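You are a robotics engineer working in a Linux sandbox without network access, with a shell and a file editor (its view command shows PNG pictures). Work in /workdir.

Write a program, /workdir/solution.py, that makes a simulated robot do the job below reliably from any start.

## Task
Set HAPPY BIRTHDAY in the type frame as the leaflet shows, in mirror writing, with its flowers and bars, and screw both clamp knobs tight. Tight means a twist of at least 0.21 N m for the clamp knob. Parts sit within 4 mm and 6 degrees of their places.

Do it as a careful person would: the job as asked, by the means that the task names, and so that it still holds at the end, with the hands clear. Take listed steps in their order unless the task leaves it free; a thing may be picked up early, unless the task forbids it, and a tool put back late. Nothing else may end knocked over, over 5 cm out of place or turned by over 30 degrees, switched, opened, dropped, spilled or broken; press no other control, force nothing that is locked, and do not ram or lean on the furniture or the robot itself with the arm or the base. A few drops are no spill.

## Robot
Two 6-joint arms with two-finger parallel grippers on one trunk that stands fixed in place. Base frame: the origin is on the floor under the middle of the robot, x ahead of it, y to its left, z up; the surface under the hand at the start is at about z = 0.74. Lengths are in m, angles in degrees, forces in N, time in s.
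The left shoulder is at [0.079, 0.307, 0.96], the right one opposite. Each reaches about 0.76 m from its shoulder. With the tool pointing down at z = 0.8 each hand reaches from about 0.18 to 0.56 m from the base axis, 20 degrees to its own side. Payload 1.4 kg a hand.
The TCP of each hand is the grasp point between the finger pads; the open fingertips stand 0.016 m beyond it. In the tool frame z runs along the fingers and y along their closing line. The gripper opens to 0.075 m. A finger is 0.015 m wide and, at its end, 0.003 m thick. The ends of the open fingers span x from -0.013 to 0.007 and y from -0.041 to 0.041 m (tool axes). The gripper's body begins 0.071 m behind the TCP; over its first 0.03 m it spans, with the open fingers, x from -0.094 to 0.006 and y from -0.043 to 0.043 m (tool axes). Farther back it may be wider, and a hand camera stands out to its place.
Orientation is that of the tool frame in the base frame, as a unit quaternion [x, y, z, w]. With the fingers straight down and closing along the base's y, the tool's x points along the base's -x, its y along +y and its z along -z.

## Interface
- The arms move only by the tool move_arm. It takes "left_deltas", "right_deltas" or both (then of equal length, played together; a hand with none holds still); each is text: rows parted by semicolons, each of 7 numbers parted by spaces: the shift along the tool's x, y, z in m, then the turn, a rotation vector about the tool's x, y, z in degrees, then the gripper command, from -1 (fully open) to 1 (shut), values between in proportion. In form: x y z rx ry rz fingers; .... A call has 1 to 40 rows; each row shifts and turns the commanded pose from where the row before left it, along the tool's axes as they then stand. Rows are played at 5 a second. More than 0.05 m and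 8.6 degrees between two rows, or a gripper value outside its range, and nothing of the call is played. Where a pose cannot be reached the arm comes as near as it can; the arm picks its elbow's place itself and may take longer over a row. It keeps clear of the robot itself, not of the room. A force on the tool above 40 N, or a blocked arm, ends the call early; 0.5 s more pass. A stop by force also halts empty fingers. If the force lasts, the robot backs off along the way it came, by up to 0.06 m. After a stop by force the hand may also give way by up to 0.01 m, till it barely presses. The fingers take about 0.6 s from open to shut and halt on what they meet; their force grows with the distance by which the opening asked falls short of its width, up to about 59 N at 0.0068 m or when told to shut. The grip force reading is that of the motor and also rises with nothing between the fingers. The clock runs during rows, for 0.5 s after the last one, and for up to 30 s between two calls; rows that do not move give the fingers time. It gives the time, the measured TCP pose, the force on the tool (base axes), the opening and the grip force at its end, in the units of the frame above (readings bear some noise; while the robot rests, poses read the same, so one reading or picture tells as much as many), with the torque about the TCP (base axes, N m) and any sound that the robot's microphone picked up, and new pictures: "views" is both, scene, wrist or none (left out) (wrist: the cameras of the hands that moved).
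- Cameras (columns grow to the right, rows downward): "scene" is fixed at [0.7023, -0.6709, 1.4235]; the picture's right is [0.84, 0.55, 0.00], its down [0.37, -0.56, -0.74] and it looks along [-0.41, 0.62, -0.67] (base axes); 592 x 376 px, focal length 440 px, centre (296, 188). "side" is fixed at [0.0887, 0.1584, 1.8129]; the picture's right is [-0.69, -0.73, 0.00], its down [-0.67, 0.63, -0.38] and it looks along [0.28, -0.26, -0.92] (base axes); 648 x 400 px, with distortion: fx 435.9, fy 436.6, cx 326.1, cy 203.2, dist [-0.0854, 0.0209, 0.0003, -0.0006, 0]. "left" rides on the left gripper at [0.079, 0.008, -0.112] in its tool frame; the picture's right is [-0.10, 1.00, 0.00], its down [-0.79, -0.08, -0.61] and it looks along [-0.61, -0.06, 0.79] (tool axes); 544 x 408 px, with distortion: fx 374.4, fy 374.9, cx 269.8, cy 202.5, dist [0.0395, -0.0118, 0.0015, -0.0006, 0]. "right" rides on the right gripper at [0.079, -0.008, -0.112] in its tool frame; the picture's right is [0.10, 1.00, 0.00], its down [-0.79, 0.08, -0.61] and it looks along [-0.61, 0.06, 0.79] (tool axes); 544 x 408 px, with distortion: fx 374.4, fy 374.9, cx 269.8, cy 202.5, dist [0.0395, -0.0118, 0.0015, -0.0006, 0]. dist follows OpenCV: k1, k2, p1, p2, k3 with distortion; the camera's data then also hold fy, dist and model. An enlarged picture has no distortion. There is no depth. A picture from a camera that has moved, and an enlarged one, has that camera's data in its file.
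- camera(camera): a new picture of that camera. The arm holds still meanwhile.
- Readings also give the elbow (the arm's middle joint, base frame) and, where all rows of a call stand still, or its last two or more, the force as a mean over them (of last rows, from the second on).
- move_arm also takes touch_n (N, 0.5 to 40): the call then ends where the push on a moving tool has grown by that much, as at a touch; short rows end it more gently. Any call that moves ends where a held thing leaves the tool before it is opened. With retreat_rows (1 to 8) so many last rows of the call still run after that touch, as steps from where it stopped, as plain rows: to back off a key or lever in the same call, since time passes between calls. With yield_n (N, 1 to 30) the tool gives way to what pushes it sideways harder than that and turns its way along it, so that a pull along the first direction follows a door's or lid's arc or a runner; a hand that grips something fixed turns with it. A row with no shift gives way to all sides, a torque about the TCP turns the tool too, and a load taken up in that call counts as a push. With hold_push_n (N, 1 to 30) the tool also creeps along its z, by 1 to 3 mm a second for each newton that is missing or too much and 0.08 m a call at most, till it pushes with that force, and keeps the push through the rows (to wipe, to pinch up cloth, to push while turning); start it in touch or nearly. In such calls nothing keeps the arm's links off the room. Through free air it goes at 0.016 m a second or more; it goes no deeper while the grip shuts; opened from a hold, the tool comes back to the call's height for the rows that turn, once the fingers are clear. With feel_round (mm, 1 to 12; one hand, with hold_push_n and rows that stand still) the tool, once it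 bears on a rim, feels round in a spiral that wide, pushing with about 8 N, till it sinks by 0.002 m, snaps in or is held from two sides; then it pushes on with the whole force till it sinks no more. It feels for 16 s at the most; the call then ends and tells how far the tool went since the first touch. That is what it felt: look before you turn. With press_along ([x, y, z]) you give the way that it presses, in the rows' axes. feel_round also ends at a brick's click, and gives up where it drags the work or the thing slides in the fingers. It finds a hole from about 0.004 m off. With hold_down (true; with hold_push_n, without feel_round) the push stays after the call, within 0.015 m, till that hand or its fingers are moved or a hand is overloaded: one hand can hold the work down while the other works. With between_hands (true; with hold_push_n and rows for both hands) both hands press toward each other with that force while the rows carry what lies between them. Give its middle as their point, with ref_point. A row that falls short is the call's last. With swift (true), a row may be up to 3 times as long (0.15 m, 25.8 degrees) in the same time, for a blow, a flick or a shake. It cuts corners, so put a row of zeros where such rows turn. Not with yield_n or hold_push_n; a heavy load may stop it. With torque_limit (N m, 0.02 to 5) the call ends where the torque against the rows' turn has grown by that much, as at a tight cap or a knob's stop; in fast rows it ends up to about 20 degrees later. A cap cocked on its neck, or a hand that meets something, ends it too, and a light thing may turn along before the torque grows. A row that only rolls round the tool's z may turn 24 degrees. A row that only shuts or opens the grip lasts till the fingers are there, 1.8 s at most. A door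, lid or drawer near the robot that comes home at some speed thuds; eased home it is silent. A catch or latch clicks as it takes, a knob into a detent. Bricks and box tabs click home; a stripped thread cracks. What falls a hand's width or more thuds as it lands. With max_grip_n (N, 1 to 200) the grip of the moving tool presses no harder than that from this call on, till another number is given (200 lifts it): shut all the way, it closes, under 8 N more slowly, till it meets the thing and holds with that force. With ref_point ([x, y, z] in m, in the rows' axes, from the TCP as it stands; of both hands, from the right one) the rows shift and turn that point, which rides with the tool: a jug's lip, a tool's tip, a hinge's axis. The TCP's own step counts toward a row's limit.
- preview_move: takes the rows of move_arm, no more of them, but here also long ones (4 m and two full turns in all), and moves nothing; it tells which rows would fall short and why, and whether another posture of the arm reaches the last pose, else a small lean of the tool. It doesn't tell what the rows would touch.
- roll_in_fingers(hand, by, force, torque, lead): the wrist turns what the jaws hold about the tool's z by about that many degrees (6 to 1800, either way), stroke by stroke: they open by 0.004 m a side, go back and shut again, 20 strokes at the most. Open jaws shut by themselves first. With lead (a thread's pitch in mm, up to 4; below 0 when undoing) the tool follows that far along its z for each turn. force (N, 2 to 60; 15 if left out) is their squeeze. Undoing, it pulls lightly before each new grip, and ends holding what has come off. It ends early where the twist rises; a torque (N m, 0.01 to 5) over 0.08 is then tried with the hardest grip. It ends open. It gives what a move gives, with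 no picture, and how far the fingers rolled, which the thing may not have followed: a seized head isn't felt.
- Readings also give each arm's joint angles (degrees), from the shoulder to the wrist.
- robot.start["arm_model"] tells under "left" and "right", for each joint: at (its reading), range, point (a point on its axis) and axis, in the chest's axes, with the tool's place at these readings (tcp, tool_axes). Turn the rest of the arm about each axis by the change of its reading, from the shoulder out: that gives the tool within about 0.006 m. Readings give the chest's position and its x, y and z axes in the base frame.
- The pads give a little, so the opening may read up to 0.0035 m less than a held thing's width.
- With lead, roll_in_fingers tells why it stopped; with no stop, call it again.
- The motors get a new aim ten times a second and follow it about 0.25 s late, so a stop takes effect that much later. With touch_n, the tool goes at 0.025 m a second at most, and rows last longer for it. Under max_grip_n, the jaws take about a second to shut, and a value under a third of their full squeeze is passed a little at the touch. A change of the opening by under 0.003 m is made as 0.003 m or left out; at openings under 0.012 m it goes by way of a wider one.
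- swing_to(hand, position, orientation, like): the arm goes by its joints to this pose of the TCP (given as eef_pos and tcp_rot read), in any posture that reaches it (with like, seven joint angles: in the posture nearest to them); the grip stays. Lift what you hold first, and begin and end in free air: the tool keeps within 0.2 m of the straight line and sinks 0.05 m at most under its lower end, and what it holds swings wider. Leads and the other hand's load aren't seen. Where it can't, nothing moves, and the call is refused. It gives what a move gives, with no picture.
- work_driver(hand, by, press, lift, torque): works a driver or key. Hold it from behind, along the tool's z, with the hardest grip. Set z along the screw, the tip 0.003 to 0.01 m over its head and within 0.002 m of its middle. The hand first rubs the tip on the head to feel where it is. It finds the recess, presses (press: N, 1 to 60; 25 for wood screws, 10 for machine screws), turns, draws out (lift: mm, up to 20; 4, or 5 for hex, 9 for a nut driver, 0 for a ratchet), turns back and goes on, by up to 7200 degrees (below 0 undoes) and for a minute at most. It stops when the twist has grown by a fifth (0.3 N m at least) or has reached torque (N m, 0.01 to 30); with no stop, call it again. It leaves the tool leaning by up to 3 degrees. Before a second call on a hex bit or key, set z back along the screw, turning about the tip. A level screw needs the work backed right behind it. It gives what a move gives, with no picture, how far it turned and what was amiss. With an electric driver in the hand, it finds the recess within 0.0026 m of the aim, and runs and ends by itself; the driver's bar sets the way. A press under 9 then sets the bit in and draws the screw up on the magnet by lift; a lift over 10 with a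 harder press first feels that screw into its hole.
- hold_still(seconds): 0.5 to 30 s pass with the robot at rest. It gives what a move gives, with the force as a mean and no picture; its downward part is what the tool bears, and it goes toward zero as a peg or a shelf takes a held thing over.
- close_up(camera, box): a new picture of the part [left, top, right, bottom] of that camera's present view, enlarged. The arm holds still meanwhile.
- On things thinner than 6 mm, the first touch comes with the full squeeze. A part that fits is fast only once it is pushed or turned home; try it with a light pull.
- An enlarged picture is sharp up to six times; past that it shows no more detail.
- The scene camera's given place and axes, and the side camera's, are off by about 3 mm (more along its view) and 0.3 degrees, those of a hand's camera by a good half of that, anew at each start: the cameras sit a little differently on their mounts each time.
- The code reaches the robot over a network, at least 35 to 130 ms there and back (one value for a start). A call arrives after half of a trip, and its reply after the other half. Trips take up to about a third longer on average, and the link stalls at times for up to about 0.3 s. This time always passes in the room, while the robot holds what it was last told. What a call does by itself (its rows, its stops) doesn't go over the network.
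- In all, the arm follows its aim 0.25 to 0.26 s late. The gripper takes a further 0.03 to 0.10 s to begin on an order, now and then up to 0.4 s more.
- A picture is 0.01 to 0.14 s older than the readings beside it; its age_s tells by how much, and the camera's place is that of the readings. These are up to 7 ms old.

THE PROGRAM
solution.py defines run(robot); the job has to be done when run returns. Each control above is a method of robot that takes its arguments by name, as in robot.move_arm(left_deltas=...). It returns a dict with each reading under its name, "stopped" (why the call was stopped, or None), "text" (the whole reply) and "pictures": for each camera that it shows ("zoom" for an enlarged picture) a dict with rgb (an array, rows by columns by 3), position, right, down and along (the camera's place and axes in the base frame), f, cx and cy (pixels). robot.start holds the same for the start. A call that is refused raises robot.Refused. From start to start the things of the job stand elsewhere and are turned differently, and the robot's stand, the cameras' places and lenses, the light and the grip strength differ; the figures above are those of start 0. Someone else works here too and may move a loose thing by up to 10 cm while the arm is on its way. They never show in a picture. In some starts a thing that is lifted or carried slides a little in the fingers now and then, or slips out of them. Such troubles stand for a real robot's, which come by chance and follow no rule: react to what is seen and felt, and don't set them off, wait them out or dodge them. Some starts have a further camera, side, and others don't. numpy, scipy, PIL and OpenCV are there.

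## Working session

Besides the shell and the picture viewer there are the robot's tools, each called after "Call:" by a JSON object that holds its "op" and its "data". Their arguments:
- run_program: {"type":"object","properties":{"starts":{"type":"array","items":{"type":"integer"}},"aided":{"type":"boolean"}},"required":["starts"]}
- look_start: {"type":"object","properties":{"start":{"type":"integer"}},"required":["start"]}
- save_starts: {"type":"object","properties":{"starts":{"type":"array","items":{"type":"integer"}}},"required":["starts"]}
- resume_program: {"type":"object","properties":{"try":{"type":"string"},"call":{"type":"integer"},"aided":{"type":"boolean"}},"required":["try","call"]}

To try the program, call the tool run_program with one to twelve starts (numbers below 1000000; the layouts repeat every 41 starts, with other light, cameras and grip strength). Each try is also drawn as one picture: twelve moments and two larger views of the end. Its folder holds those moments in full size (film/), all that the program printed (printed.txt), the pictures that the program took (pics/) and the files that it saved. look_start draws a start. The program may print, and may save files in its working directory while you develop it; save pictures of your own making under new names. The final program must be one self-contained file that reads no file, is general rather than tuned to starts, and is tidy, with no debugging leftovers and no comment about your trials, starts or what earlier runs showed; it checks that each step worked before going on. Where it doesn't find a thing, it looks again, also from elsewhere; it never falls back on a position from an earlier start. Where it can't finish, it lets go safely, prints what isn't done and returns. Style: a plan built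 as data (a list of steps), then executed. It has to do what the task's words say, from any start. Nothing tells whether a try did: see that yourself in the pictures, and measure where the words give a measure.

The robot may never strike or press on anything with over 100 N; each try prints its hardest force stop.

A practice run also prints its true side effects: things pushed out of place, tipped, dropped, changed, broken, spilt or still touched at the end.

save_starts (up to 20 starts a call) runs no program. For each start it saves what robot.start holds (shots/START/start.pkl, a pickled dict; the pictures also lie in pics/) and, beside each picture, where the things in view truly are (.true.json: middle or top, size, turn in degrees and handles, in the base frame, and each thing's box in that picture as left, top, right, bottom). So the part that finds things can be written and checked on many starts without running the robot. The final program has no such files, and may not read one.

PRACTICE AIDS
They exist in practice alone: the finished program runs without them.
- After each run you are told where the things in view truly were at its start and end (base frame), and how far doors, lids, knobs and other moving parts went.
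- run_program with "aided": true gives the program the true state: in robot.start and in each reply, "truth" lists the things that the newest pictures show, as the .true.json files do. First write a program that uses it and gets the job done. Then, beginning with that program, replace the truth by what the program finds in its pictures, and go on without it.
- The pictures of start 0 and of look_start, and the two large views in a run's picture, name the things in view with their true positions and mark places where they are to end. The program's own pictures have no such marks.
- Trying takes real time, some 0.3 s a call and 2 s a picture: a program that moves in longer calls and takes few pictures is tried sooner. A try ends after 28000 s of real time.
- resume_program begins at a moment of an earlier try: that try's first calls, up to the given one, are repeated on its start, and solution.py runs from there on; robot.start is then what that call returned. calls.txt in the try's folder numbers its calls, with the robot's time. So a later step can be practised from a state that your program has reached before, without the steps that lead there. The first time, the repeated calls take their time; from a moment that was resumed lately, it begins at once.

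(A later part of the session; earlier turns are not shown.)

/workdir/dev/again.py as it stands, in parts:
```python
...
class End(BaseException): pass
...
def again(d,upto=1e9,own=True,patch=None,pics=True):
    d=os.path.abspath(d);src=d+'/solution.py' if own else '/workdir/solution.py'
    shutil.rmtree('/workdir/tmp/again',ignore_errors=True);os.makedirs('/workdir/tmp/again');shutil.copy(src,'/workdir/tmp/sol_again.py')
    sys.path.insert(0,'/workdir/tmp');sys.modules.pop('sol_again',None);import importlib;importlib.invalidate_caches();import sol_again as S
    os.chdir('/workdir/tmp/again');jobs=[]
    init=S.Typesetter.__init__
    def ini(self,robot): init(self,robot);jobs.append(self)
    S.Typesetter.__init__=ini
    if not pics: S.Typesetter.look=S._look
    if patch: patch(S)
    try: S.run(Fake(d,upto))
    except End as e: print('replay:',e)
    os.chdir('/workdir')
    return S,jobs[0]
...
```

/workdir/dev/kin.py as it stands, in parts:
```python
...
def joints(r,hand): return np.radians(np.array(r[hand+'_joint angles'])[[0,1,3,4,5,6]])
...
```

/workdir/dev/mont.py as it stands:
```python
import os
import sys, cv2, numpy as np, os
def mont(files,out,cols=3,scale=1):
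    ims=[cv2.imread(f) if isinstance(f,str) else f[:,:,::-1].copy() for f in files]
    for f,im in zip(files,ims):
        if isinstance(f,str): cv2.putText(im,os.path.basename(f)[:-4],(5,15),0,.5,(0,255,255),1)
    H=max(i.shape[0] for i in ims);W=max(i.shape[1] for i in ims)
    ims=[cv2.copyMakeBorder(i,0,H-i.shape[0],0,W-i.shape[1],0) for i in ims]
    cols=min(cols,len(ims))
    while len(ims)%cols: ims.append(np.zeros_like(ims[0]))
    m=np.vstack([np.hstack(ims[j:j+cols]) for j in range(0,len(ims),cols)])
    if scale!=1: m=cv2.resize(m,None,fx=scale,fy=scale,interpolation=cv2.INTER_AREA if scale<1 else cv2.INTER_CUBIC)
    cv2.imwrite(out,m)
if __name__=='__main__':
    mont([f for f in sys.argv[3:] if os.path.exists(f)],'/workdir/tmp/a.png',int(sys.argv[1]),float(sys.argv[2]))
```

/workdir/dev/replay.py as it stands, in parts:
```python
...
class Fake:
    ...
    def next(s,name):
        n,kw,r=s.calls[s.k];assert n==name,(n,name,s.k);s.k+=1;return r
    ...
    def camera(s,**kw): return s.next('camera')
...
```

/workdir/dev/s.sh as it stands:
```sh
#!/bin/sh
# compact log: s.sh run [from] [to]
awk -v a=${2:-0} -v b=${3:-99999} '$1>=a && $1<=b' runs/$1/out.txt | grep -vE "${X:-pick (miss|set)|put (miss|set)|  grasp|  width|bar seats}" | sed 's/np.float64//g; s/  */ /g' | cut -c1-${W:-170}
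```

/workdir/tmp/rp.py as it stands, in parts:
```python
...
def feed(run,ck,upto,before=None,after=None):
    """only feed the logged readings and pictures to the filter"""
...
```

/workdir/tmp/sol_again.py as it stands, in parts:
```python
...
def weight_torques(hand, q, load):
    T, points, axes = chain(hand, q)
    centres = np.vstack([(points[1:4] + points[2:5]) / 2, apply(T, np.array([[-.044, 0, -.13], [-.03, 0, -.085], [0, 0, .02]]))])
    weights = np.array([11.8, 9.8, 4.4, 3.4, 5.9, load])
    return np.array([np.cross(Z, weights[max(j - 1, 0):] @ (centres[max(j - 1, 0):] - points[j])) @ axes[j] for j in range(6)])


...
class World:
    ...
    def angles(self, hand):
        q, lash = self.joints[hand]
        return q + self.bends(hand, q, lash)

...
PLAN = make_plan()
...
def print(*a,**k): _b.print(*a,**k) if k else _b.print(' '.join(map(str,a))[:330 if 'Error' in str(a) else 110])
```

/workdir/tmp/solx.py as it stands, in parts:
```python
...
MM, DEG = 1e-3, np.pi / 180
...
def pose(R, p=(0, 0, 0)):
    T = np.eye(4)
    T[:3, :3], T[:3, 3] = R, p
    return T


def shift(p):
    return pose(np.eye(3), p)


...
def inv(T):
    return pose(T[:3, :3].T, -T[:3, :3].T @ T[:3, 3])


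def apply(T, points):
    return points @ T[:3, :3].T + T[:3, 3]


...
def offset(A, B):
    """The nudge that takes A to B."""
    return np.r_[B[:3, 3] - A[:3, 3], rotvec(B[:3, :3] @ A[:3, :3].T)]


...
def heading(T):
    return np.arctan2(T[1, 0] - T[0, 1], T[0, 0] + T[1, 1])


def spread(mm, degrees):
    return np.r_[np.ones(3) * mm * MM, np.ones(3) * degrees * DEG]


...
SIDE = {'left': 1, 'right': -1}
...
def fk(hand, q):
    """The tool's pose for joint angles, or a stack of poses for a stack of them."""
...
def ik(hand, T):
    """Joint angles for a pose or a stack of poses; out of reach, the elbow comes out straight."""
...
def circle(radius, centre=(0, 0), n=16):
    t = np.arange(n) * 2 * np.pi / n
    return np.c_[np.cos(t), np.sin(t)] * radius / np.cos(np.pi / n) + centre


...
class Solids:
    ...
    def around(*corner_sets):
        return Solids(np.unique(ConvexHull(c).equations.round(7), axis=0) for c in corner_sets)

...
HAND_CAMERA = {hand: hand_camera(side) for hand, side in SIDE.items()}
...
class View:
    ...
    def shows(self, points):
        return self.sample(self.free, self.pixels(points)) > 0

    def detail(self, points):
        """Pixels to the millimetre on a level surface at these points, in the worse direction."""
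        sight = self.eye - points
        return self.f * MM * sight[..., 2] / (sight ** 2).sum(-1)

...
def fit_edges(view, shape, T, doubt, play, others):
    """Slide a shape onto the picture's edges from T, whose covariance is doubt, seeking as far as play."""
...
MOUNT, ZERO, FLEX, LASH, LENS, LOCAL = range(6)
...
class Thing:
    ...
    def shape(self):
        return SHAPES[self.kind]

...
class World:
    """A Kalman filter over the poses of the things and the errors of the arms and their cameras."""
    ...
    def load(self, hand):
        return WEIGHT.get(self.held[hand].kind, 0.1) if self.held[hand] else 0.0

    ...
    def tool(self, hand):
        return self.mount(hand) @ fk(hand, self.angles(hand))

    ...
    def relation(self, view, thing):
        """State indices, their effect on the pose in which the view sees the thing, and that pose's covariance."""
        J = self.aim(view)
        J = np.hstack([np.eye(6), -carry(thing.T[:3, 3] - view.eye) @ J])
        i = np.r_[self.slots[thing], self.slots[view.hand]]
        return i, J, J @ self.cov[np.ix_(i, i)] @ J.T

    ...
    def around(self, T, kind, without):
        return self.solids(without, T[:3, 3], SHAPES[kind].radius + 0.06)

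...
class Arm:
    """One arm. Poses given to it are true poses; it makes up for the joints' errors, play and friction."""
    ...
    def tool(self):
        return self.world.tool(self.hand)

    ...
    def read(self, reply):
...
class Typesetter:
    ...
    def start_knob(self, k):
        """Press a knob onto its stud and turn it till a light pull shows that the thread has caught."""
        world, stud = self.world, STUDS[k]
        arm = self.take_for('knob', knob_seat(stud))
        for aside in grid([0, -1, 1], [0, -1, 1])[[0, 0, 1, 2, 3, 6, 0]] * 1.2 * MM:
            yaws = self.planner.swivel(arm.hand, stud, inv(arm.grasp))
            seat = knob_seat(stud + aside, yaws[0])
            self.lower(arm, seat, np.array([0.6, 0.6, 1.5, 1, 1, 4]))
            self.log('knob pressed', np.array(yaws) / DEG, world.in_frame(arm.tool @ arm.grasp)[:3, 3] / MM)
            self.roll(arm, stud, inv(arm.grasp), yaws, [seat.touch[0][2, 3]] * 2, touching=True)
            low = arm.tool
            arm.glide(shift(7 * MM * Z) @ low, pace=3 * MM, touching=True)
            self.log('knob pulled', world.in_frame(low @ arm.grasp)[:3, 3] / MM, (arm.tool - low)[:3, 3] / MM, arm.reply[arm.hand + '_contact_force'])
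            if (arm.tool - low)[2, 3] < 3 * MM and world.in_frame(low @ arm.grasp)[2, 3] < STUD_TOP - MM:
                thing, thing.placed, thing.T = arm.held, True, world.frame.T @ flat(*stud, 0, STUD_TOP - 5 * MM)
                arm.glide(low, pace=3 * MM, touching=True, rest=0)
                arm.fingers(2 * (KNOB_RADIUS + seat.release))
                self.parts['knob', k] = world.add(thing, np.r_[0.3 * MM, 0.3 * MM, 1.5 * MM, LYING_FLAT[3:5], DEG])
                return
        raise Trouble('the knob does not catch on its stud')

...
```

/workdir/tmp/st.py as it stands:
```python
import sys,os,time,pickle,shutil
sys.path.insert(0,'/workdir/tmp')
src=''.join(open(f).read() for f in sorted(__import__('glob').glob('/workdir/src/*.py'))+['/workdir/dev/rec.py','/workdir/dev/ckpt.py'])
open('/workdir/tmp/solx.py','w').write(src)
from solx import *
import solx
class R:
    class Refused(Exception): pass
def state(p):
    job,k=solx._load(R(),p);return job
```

```bash
cd /workdir; cat > tmp/p4.py <<'EOF'
from rp import *
tr=World.track
def track(self,view,thing,most):
    if not thing.placed and thing.kind in('bar','Y') and view.detail(thing.middle)>.6 and view.shows(apply(thing.T, thing.shape.edges[:, :3])).sum() > 30:
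        S=self.relation(view,thing)[2];play=2.5*np.sqrt(S.diagonal()[:3].max()+S[5,5]*thing.shape.radius**2)
        fit=fit_edges(view,thing.shape,thing.T,2*S+np.diag(spread(.4,.3*MM/thing.shape.radius/DEG)**2),play,self.around(thing.T,thing.kind,[thing]))
        T=thing.T;ok=tr(self,view,thing,most)
        if fit: print(thing.kind,ok,'play %.1f shown %.2f share %.2f tell %.2f n %d'%(play/MM,fit.shown,fit.share,fit.telling,fit.count),(offset(T,fit.T)/spread(1,1)).round(1),(T[:3,3]/MM).round(1),round(heading(T)/DEG,1))
        return ok
    return tr(self,view,thing,most)
World.track=track
job=feed('030_start12',272,286)
EOF
python3 tmp/p4.py 2>&1 | tail -30 | cut -c1-150
```

```text
call 277
bar False play 2.2 shown 0.80 share 0.00 tell 0.00 n 0 [-0.7  0.  -0.3  0.   0.1  0.1] [577.2 208.7 739.5] 91.0
Y False play 2.0 shown 1.00 share 0.07 tell 0.07 n 24 [-0.5 -0.8 -0.3  0.2 -0.1 -0.2] [523.9 209.7 740. ] -121.2
bar False play 2.2 shown 0.80 share 0.00 tell 0.00 n 0 [-0.7  0.  -0.3  0.   0.1  0.1] [577.2 208.7 739.5] 91.0
Y False play 2.0 shown 1.00 share 0.07 tell 0.07 n 24 [-0.5 -0.8 -0.3  0.2 -0.1 -0.2] [523.9 209.7 740. ] -121.2
bar False play 2.2 shown 0.80 share 0.04 tell 0.00 n 3 [-0.8 -0.1 -0.4  0.   0.1 -0. ] [577.2 208.8 739.6] 91.0
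call 282
Y False play 3.0 shown 0.88 share 0.40 tell 0.40 n 45 [ 3.5  1.6  1.7  0.1 -0.3  0.6] [519.1 208.1 740. ] -121.6
bar True play 1.7 shown 1.00 share 1.00 tell 0.80 n 136 [ 0.5 -0.3 -0.8 -0.1 -0.1  0. ] [577.2 208.8 739.6] 91.0
call 284
bar False play 2.2 shown 0.68 share 0.15 tell 0.15 n 9 [ 0.1  0.   0.1  0.  -0.  -0. ] [577.3 208.8 739.5] 91.0
Y False play 2.3 shown 1.00 share 0.15 tell 0.37 n 22 [ 1.3  0.2  0.7 -0.  -0.1  0.3] [523.9 209.7 740. ] -121.1
bar False play 2.2 shown 0.68 share 0.15 tell 0.15 n 9 [ 0.1  0.   0.1  0.  -0.  -0. ] [577.3 208.8 739.5] 91.0
Y False play 2.3 shown 1.00 share 0.15 tell 0.37 n 22 [ 1.3  0.2  0.7 -0.  -0.1  0.3] [523.9 209.7 740. ] -121.1
bar False play 2.2 shown 0.70 share 0.15 tell 0.15 n 9 [ 0. -0. -0. -0. -0.  0.] [577.3 208.8 739.5] 91.0
call 286
bar False play 2.2 shown 0.69 share 0.11 tell 0.00 n 7 [ 0.8  0.1  0.5 -0.  -0.1  0.1] [577.3 208.8 739.5] 91.0
Y True play 2.3 shown 0.73 share 0.83 tell 0.83 n 70 [-1.7 -0.4  0.6 -0.1 -0.1 -0.1] [529.  209.8 740. ] -121.4
bar False play 2.0 shown 0.68 share 0.11 tell 0.00 n 7 [-0.7 -0.  -0.4  0.   0.1  0. ] [577.3 208.8 739.5] 91.0
bar False play 2.0 shown 0.68 share 0.11 tell 0.00 n 7 [-0.7 -0.  -0.4  0.   0.1  0. ] [577.3 208.8 739.5] 91.0
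```

```bash
cd /workdir; cat > tmp/p5.py <<'EOF'
from rp import *
def after(job,n,arm,seen):
    p=job.robot.camera(0)['pictures'][arm.hand];T=fk(arm.hand,arm.q)@HAND_CAMERA[arm.hand]
    C=pose(np.array([p[a] for a in('right','down','along')]).T,p['position'])
    print('   ',(offset(T,C)/spread(1,1)).round(1),(arm.q/DEG).round(1),arm.lash.round(1),p.get('age_s'),(job.world.errors[arm.hand][LOCAL]/DEG).round(2))
job=feed('030_start12',272,298,after=after)
print([k for k in job.robot.camera(0)])
EOF
python3 tmp/p5.py 2>&1 | grep -v ^call | tail -30 | cut -c1-190; python3 - <<'EOF'
import pickle
f=open('/workdir/runs/030_start12/log.pkl','rb');pickle.load(f)
for n in range(1,287):
    name,kw,r=pickle.load(f)
    if n in(276,278,279,283): print(n,r['left_eef_pos'],r['left_joint angles'])
EOF
```

```text
    [ 0.   0.5  0.2 -0.1  0.1  0. ] [ 5.7 71.8 31.7 80.1 90.9 95.2] [ 1.  1. -1.  1. -1.  1.] 0.089 [-0.   -0.1  -0.04  0.01 -0.01 -0.  ]
    [-0.4  0.4  0.2  0.   0.  -0.1] [13.6 39.  74.7 53.3 89.7 14.6] [ 1. -1.  1. -1. -1. -1.] 0.101 [-0.01 -0.    0.03  0.04  0.02 -0.01]
    [-0.5  0.4 -1.2  0.   0.4 -0. ] [ 5.1 72.1 30.6 79.7 91.4 95.2] [-1.  1. -1.  1.  1.  1.] 0.102 [-0.    0.02  0.01 -0.    0.   -0.  ]
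    [ 0.   0.4 -0.5 -0.1  0.1  0. ] [ 5.4 72.7 41.1 70.7 91.1 95.1] [ 0.7  1.   1.  -1.  -1.  -0.6] 0.086 [-0.01  0.03 -0.04 -0.07  0.01  0.01]
    [ 0.1  0.3  0.3 -0.1 -0.  -0. ] [ 5.7 73.2 29.8 82.  92.3 95.6] [ 0.7 -1.  -1.   1.   0.8  1. ] 0.111 [-0.    0.05  0.14  0.18  0.01 -0.03]
    [-0.6  0.4 -0.1  0.  -0.  -0. ] [ 43.3  46.3  79.2  49.9 104.5 -50.5] [ 1. -1.  1. -1.  1. -1.] 0.094 [ 0.    0.04  0.04  0.02 -0.01 -0.03]
    [-0.4  1.1 -0.7  0.1  0.1  0. ] [ 43.3  47.4  81.1  46.9 104.6 -50.9] [ 1.  1.  1. -1.  1. -1.] 0.09 [ 0.05  0.04  0.03 -0.   -0.03 -0.05]
['stopped', 'text', 'taken', 'pictures']
276 [0.5653, 0.2082, 0.8032] [5.7, 71.8, 0.0, 31.7, 80.1, 90.9, 95.2]
278 [0.5646, 0.209, 0.8014] [5.6, 72.4, 0.0, 30.9, 80.8, 90.9, 95.2]
279 [0.5646, 0.209, 0.8015] [5.6, 72.4, 0.0, 30.9, 80.8, 91.0, 95.2]
283 [0.5718, 0.2141, 0.8045] [5.1, 72.1, 0.0, 30.6, 79.7, 91.4, 95.2]
```

```bash
cd /workdir; cat > tmp/p6.py <<'EOF'
from rp import *
D={h:[] for h in SIDE}
for run in ('030_start6','030_start11','030_start13'):
    f=open('/workdir/runs/%s/log.pkl'%run,'rb');st=pickle.load(f);rb=R();rb.start=st;w=World();arms={h:Arm(rb,w,h) for h in SIDE}
    while True:
        try: name,kw,r=pickle.load(f)
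        except EOFError: break
        if 'refused' in r: continue
        if name=='camera':
            h=kw['camera']
            if h in SIDE:
                p=r['pictures'][h];C=pose(np.array([p[a] for a in('right','down','along')]).T,p['position'])
                D[h].append(offset(HAND_CAMERA[h],inv(fk(h,arms[h].q))@C)/spread(1,1))
        else: arms[next((k[:-7] for k in kw if k.endswith('_deltas')),kw.get('hand'))].read(r)
    for h in SIDE:
        d=np.array(D[h]);print(run,h,len(d),np.median(d,0),np.percentile(abs(d-np.median(d,0)),[50,90,99],axis=0).round(2).tolist());D[h]=[]
print({k:v for k,v in p.items() if k!='rgb'},r.get('taken'))
EOF
python3 tmp/p6.py
```

```text
030_start6 left 119 [ 0.261 -0.347 -0.085 -0.003  0.003  0.072] [[0.17, 0.22, 0.12, 0.02, 0.02, 0.03], [0.4, 0.48, 0.24, 0.05, 0.05, 0.05], [0.72, 0.68, 0.33, 0.08, 0.07, 0.07]]
030_start6 right 111 [ 0.066  0.171 -0.127  0.019  0.039  0.041] [[0.13, 0.15, 0.11, 0.02, 0.02, 0.03], [0.34, 0.35, 0.29, 0.06, 0.06, 0.07], [0.57, 0.65, 0.39, 0.15, 0.09, 0.1]]
030_start11 left 172 [-0.073 -0.374 -0.008 -0.023  0.042 -0.036] [[0.27, 0.17, 0.1, 0.02, 0.04, 0.02], [0.51, 0.4, 0.28, 0.06, 0.08, 0.06], [0.66, 0.58, 0.4, 0.08, 0.1, 0.08]]
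030_start11 right 82 [-0.076  0.246 -0.05  -0.009  0.007 -0.058] [[0.15, 0.13, 0.11, 0.03, 0.02, 0.03], [0.28, 0.32, 0.27, 0.06, 0.06, 0.07], [0.41, 0.46, 0.39, 0.09, 0.08, 0.13]]
030_start13 left 194 [ 0.173 -0.155 -0.118  0.008  0.037 -0.057] [[0.26, 0.21, 0.12, 0.04, 0.03, 0.03], [0.56, 0.43, 0.29, 0.09, 0.07, 0.07], [0.78, 0.57, 0.42, 0.13, 0.1, 0.1]]
030_start13 right 25 [-0.104  0.117 -0.11  -0.006  0.061 -0.049] [[0.29, 0.11, 0.08, 0.04, 0.03, 0.03], [0.5, 0.32, 0.26, 0.07, 0.08, 0.07], [0.67, 0.45, 0.35, 0.1, 0.1, 0.09]]
{'position': array([0.374, 0.193, 1.01 ]), 'right': array([-0.097,  0.935, -0.34 ]), 'down': array([0.778, 0.284, 0.56 ]), 'along': array([ 0.621, -0.21 , -0.755]), 'f': 374.4, 'cx': 269.8, 'cy': 202.5, 'fy': 374.9, 'dist': array([ 0.04 , -0.012,  0.002, -0.001,  0.   ]), 'model': 'radial', 'age_s': 0.042} None
```

```bash
cd /workdir; cat > tmp/p7.py <<'EOF'
import sys,copy,pickle,numpy as np
sys.path.insert(0,'/workdir/dev')
import again
out=[]
def patch(S):
    ob=S.World.observe
    def observe(self,view):
        if self.frame is not None:
            w=copy.deepcopy(self);v=copy.copy(view);h=view.hand;i=w.slots[h].reshape(6,6)[S.LOCAL]
            w.cov[i[3:5],i[3:5]]+=(.7*S.DEG)**2;l0=w.errors[h][S.LOCAL].copy()
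            n=sum(w.track(v,t,.02) for t in sorted(w.things,key=lambda t:(t is not w.frame,-v.detail(t.middle)))[:6] if t.sure)
            q,lash=w.joints[h]
            out.append((len(out),n,S.SIDE[h],*((w.errors[h][S.LOCAL]-l0)[3:5]/S.DEG),*(np.sqrt(w.cov[i,i])[3:5]/S.DEG),*S.weight_torques(h,q,w.load(h)),*lash,*(q/S.DEG),*S.weight_torques(h,w.angles(h),w.load(h))))
        return ob(self,view)
    S.World.observe=observe
    def pr(self): raise again.End('done')
    S.PLAN[-2]=('x',pr,())
again.again('/workdir/runs/'+sys.argv[1],patch=patch,pics=False)
np.save('/workdir/tmp/inn_%s.npy'%sys.argv[1],np.array(out))
EOF
sed -i 's#/workdir/tmp/again#/workdir/tmp/again%d#g; s#/workdir/tmp/sol_again.py#/workdir/tmp/again%d/sol_again.py#' /dev/null
python3 - <<'EOF'
s=open('/workdir/dev/again.py').read()
s=s.replace("shutil.rmtree('/workdir/tmp/again',ignore_errors=True);os.makedirs('/workdir/tmp/again');shutil.copy(src,'/workdir/tmp/sol_again.py')","o='/workdir/tmp/again'+os.environ.get('J','');shutil.rmtree(o,ignore_errors=True);os.makedirs(o);shutil.copy(src,o+'/sol_again.py')")
s=s.replace("sys.path.insert(0,'/workdir/tmp');sys.modules","sys.path.insert(0,o);sys.modules").replace("os.chdir('/workdir/tmp/again')","os.chdir(o)")
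open('/workdir/dev/again.py','w').write(s)
EOF
rm -f tmp/sol_again.py; (J=1 OMP_NUM_THREADS=1 python3 tmp/p7.py 030_start11 | tail -2) & (J=2 OMP_NUM_THREADS=1 python3 tmp/p7.py 030_start12 | tail -2; J=2 OMP_NUM_THREADS=1 python3 tmp/p7.py 030_start15 | tail -2) ; wait
```

```text
Stopped: the bar does not get to its place. Not done: lay spacing bar 2; close up the first row; set B of BIRT
47 s
replay: done
replay: donesed: couldn't edit /dev/null: not a regular file
```

```bash
cd /workdir; cat > tmp/p8.py <<'EOF'
import numpy as np,cv2
im=np.full((720,1200,3),255,np.uint8)
for c,r in enumerate(('11','12','15')):
    D=np.load('/workdir/tmp/inn_030_start%s.npy'%r);D=D[D[:,1]>=1]
    for j in (0,1):
        o=(c*400+200,j*360+180);cv2.line(im,(o[0]-190,o[1]),(o[0]+190,o[1]),(200,200,200));cv2.line(im,(o[0],o[1]-170),(o[0],o[1]+170),(200,200,200))
        for d in D:
            if d[5+j]<.25:
                col=(0,0,255) if d[13+3+j]>0 else (255,0,0)
                cv2.circle(im,(int(o[0]+d[25+3+j]*130),int(o[1]-d[3+j]*110)),3,col,-1 if d[2]>0 else 1)
    big=D[abs(D[:,3:5]).max(1)>.45]
    np.set_printoptions(precision=2,suppress=True,linewidth=200)
    print(r,len(D));print(big[:,[0,1,2,3,4,5,6,28,29,16,17,19,20,21,22,23,24]][:12])
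cv2.imwrite('/workdir/tmp/a.png',im)
EOF
python3 tmp/p8.py
```

```text
11 179
[[   4.      1.      1.      0.47    0.03    0.25    0.26    0.42   -0.08   -1.     -1.     37.89   41.26   62.08   51.24   94.1   -47.41]
 [ 203.      3.     -1.      0.05   -0.6     0.11    0.17    0.01   -0.06   -1.     -1.     54.35   46.86   79.97   52.64   88.01 -111.81]
 [ 204.      4.     -1.     -0.09   -0.51    0.1     0.17    0.01   -0.06   -1.     -1.     54.09   47.25   79.41   52.94   87.91 -112.19]
 [ 205.      4.     -1.      0.01   -0.5     0.1     0.17    0.     -0.06   -1.     -1.     53.83   47.75   78.51   53.58   87.72 -112.5 ]
 [ 207.      4.     -1.     -0.03   -0.49    0.1     0.17    0.     -0.06   -1.     -1.     53.52   48.23   77.9    53.79   87.89 -112.8 ]]
12 123
[[ 32.     1.    -1.     0.29   0.54   0.36   0.39   0.63  -0.03  -1.    -1.    41.66  39.41  93.78  19.49  88.61 -51.2 ]
 [ 81.     1.     1.    -1.18   1.26   0.12   0.26   0.03   0.07   1.    -1.     5.7   71.77  31.69  80.11  90.9   95.2 ]
 [ 82.     1.     1.     0.69  -0.43   0.18   0.2    0.3    0.04  -1.    -1.    13.62  39.03  74.69  53.27  89.69  14.6 ]
 [ 83.     2.     1.     0.92  -0.01   0.1    0.19  -0.     0.08   1.     1.     5.13  72.11  30.59  79.68  91.39  95.2 ]
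 [ 84.     1.     1.     1.07  -0.57   0.16   0.53  -0.06   0.09  -1.    -1.     5.42  72.65  41.11  70.74  91.09  95.09]
 [ 85.     1.     1.     0.54  -0.02   0.11   0.23  -0.06   0.09   1.     0.78   5.73  73.18  29.79  82.    92.29  95.6 ]]
15 169
[[   3.      2.      1.      0.67   -0.27    0.32    0.41    0.16   -0.29    1.      1.     32.54   38.75   79.72   58.49  110.78  -96.  ]
 [  10.      3.     -1.     -0.46    0.06    0.16    0.1    -0.36    0.3    -1.     -1.      6.56   35.64   81.66   72.71   61.76   32.91]
 [  21.      1.      1.      0.64    0.09    0.36    0.29    0.07    0.02   -1.     -1.    -23.34   34.22  102.84   42.12   80.62  -46.5 ]
 [  28.      2.      1.      0.6    -0.18    0.16    0.19    0.22   -0.24    1.      1.     36.34   41.67   92.81   41.82  105.29 -109.7 ]
 [ 169.      4.     -1.      0.01   -0.53    0.11    0.16    0.02   -0.07   -1.      1.     50.64   37.32   97.71   42.2    88.78 -110.1 ]
 [ 170.      3.     -1.      0.02   -0.52    0.11    0.16    0.03   -0.07   -1.     -1.     50.7    37.23   98.29   41.28   87.9  -110.  ]
 [ 171.      4.     -1.      0.06   -0.49    0.1     0.16    0.02   -0.07   -1.     -1.     50.6    37.62   97.73   41.72   88.   -110.1 ]
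 [ 190.      2.      1.      0.04    0.76    0.16    0.22    0.01    0.07   -1.      1.     24.59   31.2   109.5    43.99   88.8   112.8 ]
 [ 191.      2.      1.      0.07    0.59    0.15    0.21    0.01    0.07   -1.      1.     24.8    31.37  109.6    43.82   88.8   113.  ]
 [ 192.      2.      1.      0.01    0.49    0.15    0.21    0.01    0.07   -1.      1.     24.71   31.52  109.93   43.31   88.8   113.1 ]
 [ 193.      2.      1.      0.02    0.51    0.15    0.21    0.01    0.07   -1.      1.     24.74   31.45  110.05   43.18   88.87  113.1 ]
 [ 194.      1.      1.     -0.03    0.48    0.16    0.22    0.01    0.07   -1.      1.     24.74   31.91  109.74   43.13   88.88  112.89]]
```

View /workdir/tmp/a.png

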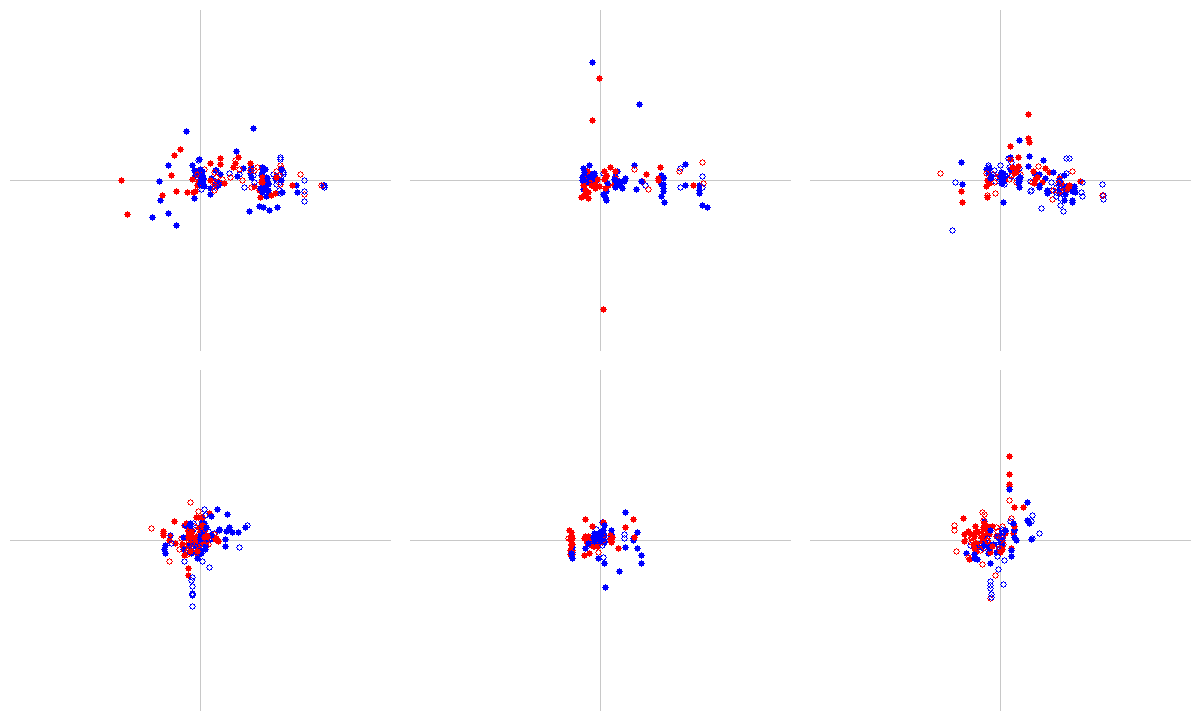

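```bash
cd /workdir; X=zzz W=170 sh dev/s.sh 030_start11 505 575 | grep -v grasp; echo; X=grasp W=150 sh dev/s.sh 030_start11 690 722; echo;  X=grasp W=150 sh dev/s.sh 030_start15 615 640
```

```text
 505 818 width 0.0291 0.0299 54.2
 511 826 put miss [ 0.9 -0.7 -0.3 0.1 0.2 -0. ]
 511 826 put set [ 0.9 -0.7 -0.3 0.1 0.2 -0. ]
 513 828 put miss [ 1.6 0.4 1.7 0.1 0. -0.1]
 514 830 put set [-0.6 -1. -0.1 -0.2 0.6 0.2]
 515 833 put down [-2.1 2.2 1.2 0.1 0.1 0.1]
 520 839 lies False [-0. -0. -0. -0. -0. -0.]
 523 850 inspected 0.004948225156522306 [-0. 1. 0. -0. -0. -0.2]
 523 850 TROUBLE set Y of BIRTHDAY the Y does not lie flat in the frame
 527 856 locate Y [0.402 0.172 0.749] 0.62 [0.87]
 529 860 locate Y [0.402 0.178 0.756] 0.77 [0.85 0.83]
 531 864 locate Y [0.402 0.178 0.756] 0.84 [0.85 0.83 0.87]
 533 867 locate Y [0.402 0.178 0.756] 0.87 [0.85 0.83 0.87 0.91]
 533 867 located Y True [0.395 0.172 0.756] [0. 0. 1.] -89 ([654, 478, 477, 475, 475, 428], 658)
 533 867 righting ((11.3), 'left', 9.0, array([ 0., 0., -1.]), array([-0., -0., 1.]), array([-0., -0., 1.]))
 537 881 pick miss True [-1.5 1.7 -2. 0.4 0.3 0.2]
 538 882 pick set [ 0.3 -0.2 -0.5 -0.1 -0.1 -0.2]
 539 883 width 0.0288 0.0299 54.6
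 541 885 lay down Y 0.5 [0.325 0.25 ] [-0. 0. 1.] [-0. 0. 1.]
 545 895 put miss [-0.4 1.3 -0.3 0.1 0.2 0.1]
 545 895 put set [-0.4 1.3 -0.3 0.1 0.2 0.1]
 546 897 put down [0.1 0. 0.4 0. 0. 0. ]
 550 901 lies True [-0.6 -0.4 -0. 0. 0. 0. ]
 552 904 locate Y [0.324 0.25 0.749] 0.71 [0.98]
 554 908 locate Y [0.324 0.25 0.749] 0.88 [0.98 0.9 ]
 556 914 locate Y [0.324 0.25 0.749] 0.92 [0.98 0.9 0.88]
 558 917 locate Y [0.324 0.25 0.749] 0.94 [0.98 0.9 0.88 0.94]
 558 917 located Y True [0.325 0.25 0.75 ] [0. 0. 1.] 91 ([882, 881, 721, 697, 697, 697], 882)
 559 917 scan {'Y': 1} 5
 561 922 move Y left cost 0.0 direct [0.325 0.25 ] [-1.794 0. 26.831] [ 0.174 0. -0.985] 0.0479
 565 931 pick miss True [-3. -0.6 -1.4 -0.2 0.3 -0. ]
 566 933 pick set [ 0.6 0.4 0.7 0.2 -0.6 -0.1]
 567 934 width 0.0291 0.0299 54.4
 573 945 put miss [ 0.3 -1.1 0.4 -0.4 0. -0.2]
 573 945 put set [ 0.3 -1.1 0.4 -0.4 0. -0.2]
 575 947 put miss [ 0.1 -0.1 0.1 -1. -0.1 -0.4]

 691 1206 knob grip 1.4410056480023012 0.0246
 694 1216 stroke False 21.7 [164. -68.] [0.05, 0.07, 0.01] 0.0246
 697 1224 knob seen True [-55.1 -50.1 21.1]
 702 1231 knob grip 3.4764866075196834 0.0246
 704 1238 stroke False 21.1 [164. 9.333] [0.11, 0.24] 0.025
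 707 1244 knob seen True [-55. -50.1 20.7]
 712 1251 knob grip 3.8689779427279283 0.0
 712 1251 TROUBLE screw knob 1 tight the fingers did not close on the knob
 719 1258 knob seen True [-55. -50.1 20.9]
 720 1260 knob grip 0.25934193135147365 0.0246
 721 1263 stroke False 20.9 [164. 86.667] [0.23] 0.0246

 617 1121 pick miss True [-2. -1. -1.8 -0.1 0.3 0. ]
 619 1124 pick set [ 0.6 0.6 1.2 0. -0. 0.2]
 620 1124 width 0.0245 0.025 52.9
 626 1134 put miss [-1.3 -1.2 -5.1 -0.1 0.2 0.1]
 627 1136 put set [-0.4 -0.4 -2.1 0.1 -0.1 0. ]
 629 1138 put miss [ 0.6 0.5 -1.7 0.2 -0.1 -0.1]
 633 1143 put set [-2.2 -1.9 -3.2 -0.3 0.4 -1.4]
 633 1143 TROUBLE start knob 2 on its stud the knob does not get to its place
 637 1147 lay down knob 0.5 [0.3 0.125] [-0. 0. 1.] [-0. 0. 1.]
```

```bash
cd /workdir; cat > tmp/p9.py <<'EOF'
import sys,copy,pickle,numpy as np
sys.path.insert(0,'/workdir/dev')
import again
a,b=int(sys.argv[2]),int(sys.argv[3])
def patch(S):
    st=S.Arm.settle;fo=S.Arm.follow;G={}
    def settle(self,goal,tol,point=np.zeros(3),*x,**k):
        G['g']=goal@S.shift(point);G['p']=point
        if self.robot.n>=a: print(self.robot.n,'settle',self.hand,(S.offset(G['g'],self.tool@S.shift(point))/S.spread(1,1)).round(1),(self.q/S.DEG).round(1))
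        try: return st(self,goal,tol,point,*x,**k)
        finally: G.clear()
    def follow(self,path,*x,**k):
        q=self.q;want=path[-1]-self.world.angles(self.hand);fo(self,path,*x,**k)
        if G and self.robot.n>=a: print('  ',(want/S.DEG).round(2),((self.q-q)/S.DEG).round(2),(S.offset(G['g'],self.tool@S.shift(G['p']))/S.spread(1,1)).round(1),self.reply[self.hand+'_contact_force'],((S.ik(self.hand,self.command)-self.q)/S.DEG).round(1),self.command_known)
    S.Arm.settle=settle;S.Arm.follow=follow
again.again('/workdir/runs/'+sys.argv[1],b,patch=patch,pics=False)
EOF
(J=1 OMP_NUM_THREADS=1 python3 tmp/p9.py 030_start11 696 713 > tmp/o1.txt) & (J=2 OMP_NUM_THREADS=1 python3 tmp/p9.py 030_start15 625 634 > tmp/o2.txt) ; wait; cat tmp/o1.txt tmp/o2.txt | sed 's/  */ /g'; python3 dev/mont.py 2 0.5 runs/030_start11/o0707.jpg runs/030_start15/o0629.jpg
```

```text
697 settle right [ 5.4 -0.4 2.5 -0.1 0.6 0. ] [ 53.5 48.2 77.9 53.8 87.9 -112.8]
 [ 0.77 0. 0.7 -0.43 0.39 1.05] [ 0.14 0.11 -0.29 0.3 0.02 0.1 ] [ 5. 0.8 3.8 -0.1 0.6 0.1] [-0.4, -0.9, 0.9] [ 0.9 -0.3 1.6 -1.3 1.2 1.7] False
 [ 1.17 0. 1.5 -1.02 0.66 1.73] [ 0.29 -0. -0.3 0.2 0.7 1.1 ] [ 5.3 1. 5.5 -0.3 0.1 -0.7] [0.2, -0.2, 1.0] [ 1.1 -0.2 2.5 -1.9 0.8 1.3] False
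 [ 0.47 0. 2.14 -1.79 0. 0.27] [-0.14 0.06 -0.25 0.27 -0.12 -0.11] [ 5.5 1. 6. -0.4 0.1 -0.7] [-0.1, 0.3, 1.9] [ 0.8 -0.3 3.1 -2.7 0.2 1. ] False
 [ 0.83 0. 2.27 -1.94 0. 0.49] [ 0.16 -0.02 -0.08 0.13 0.02 0.11] [ 5.3 1. 6.3 -0.4 0.2 -0.7] [2.3, 1.0, 0.7] [ 1. -0.2 3. -2.7 0. 1.1] False
707 settle right [ 5.8 0. 1.9 -0.2 0.7 -0.2] [ 53.6 48.6 77.5 53.9 87.8 -112.5]
 [0.77 0. 0.51 0. 0.41 0.78] [ 0.09 0.07 -0.77 1.25 0.41 -0.01] [ 5.6 -0.6 5.1 -0.6 0.8 -0.2] [-0.3, -2.1, -0.6] [ 0.9 -0.3 1.9 -1.2 0.8 1.5] False
 [ 1.18 0. 1.64 -1.26 0. 1.51] [ 0.05 0.02 -0.91 0.63 -0.18 0.51] [ 6.7 1.7 9. -0.4 0.6 -0.5] [0.7, 0.4, 1.0] [ 1.4 -0.3 3.2 -2.5 0.2 1.7] False
 [ 1.38 0. 2.99 -2.68 0. 0.62] [ 0.45 0.01 0.72 -0.79 -0.02 0. ] [ 3.6 3.1 6.2 -0.4 0.6 -0.1] [0.9, 0.0, 0.5] [ 1.2 -0.2 2.9 -2.5 0.1 1.2] False
 [ 0. 0. 1.47 -1.11 -0.35 0.78] [-0.64 0.08 -0.47 0.49 -0.59 -0. ] [ 4.8 2.5 7. -0.1 1.1 -0.5] [-2.4, -3.1, 0.2] [ 0.6 -0.3 2.6 -2.2 -0.3 1.4] False
replay: upto
626 settle right [-1.3 -1.2 -5.1 -0.1 0.2 0.1] [ 47.3 61.9 50. 70. 58.3 -97.2]
 [ 0. -0.63 0. 0. 0. 0.29] [-0.07 -0.66 0.11 -0.11 0.13 0.1 ] [-0.4 -0.4 -2.1 0.1 -0.1 0. ] [3.1, 3.9, -1.0] [ 0.1 -2.3 -0.4 0.1 -0.3 0.8] True
629 settle right [ 0.6 0.5 -1.7 0.2 -0.1 -0.1] [ 47.3 62.2 50.2 69. 58.4 -97. ]
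 [0. 0. 0. 0. 0. 0.73] [ 0.05 -0.03 -0.29 0.13 0.01 0.81] [ 0.7 0.6 -1. -0. 0. -0.7] [2.5, 1.9, -1.3] [-0.1 -0.4 0. -0.1 -0.2 0.4] True
 [ 0. 0. 0. 0.37 0. -0.86] [-0.02 0.02 0.88 -0.44 -0.09 -0.81] [-0.6 -0.6 -4.2 -0.1 0.1 -0.1] [1.7, 1.0, -1.1] [ 0. -0.4 -1.1 1.4 -0.1 -0.6] True
 [ 0. -0.5 0. 0. 0. 0.76] [ 0.02 -0.95 -0.15 -0.08 0. 0.8 ] [ 1.1 1.2 2.2 0.3 -0.3 -0.7] [4.3, 3.3, -0.8] [-0. -1.9 -0.1 0.1 -0.2 0.5] True
 [0. 0.29 0. 0. 0. 0.67] [ 0.02 0.04 1.45 -0.72 -0.11 0.7 ] [-2.2 -1.9 -3.2 -0.3 0.4 -1.4] [-2.4, -2.7, 1.7] [-0. 1.8 -1.7 0.7 -0. 0.4] True
replay: upto
```

View /workdir/tmp/a.png

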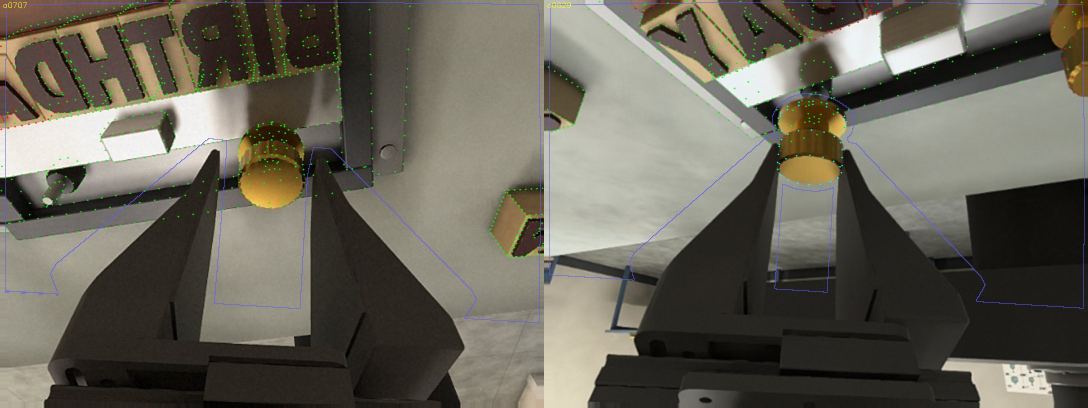

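```bash
cd /workdir; python3 - <<'EOF'
import pickle,re,glob,collections
C=collections.Counter()
for d in sorted(glob.glob('/workdir/runs/030_*')):
  f=open(d+'/log.pkl','rb');pickle.load(f);n=0
  while True:
    try: name,kw,r=pickle.load(f)
    except EOFError: break
    n+=1
    if name=='move_arm':
        t=r['text'].split('clock')[0].strip()
        key=re.sub(r'[-\d.]+','#',t)[:260];C[key]+=1
        if d.endswith('11') and 655<n<713 and len(t)>30: print(n,t[:260])
for k,v in C.most_common(8): print(v,repr(k))
EOF
```

```text
3117 ''
```

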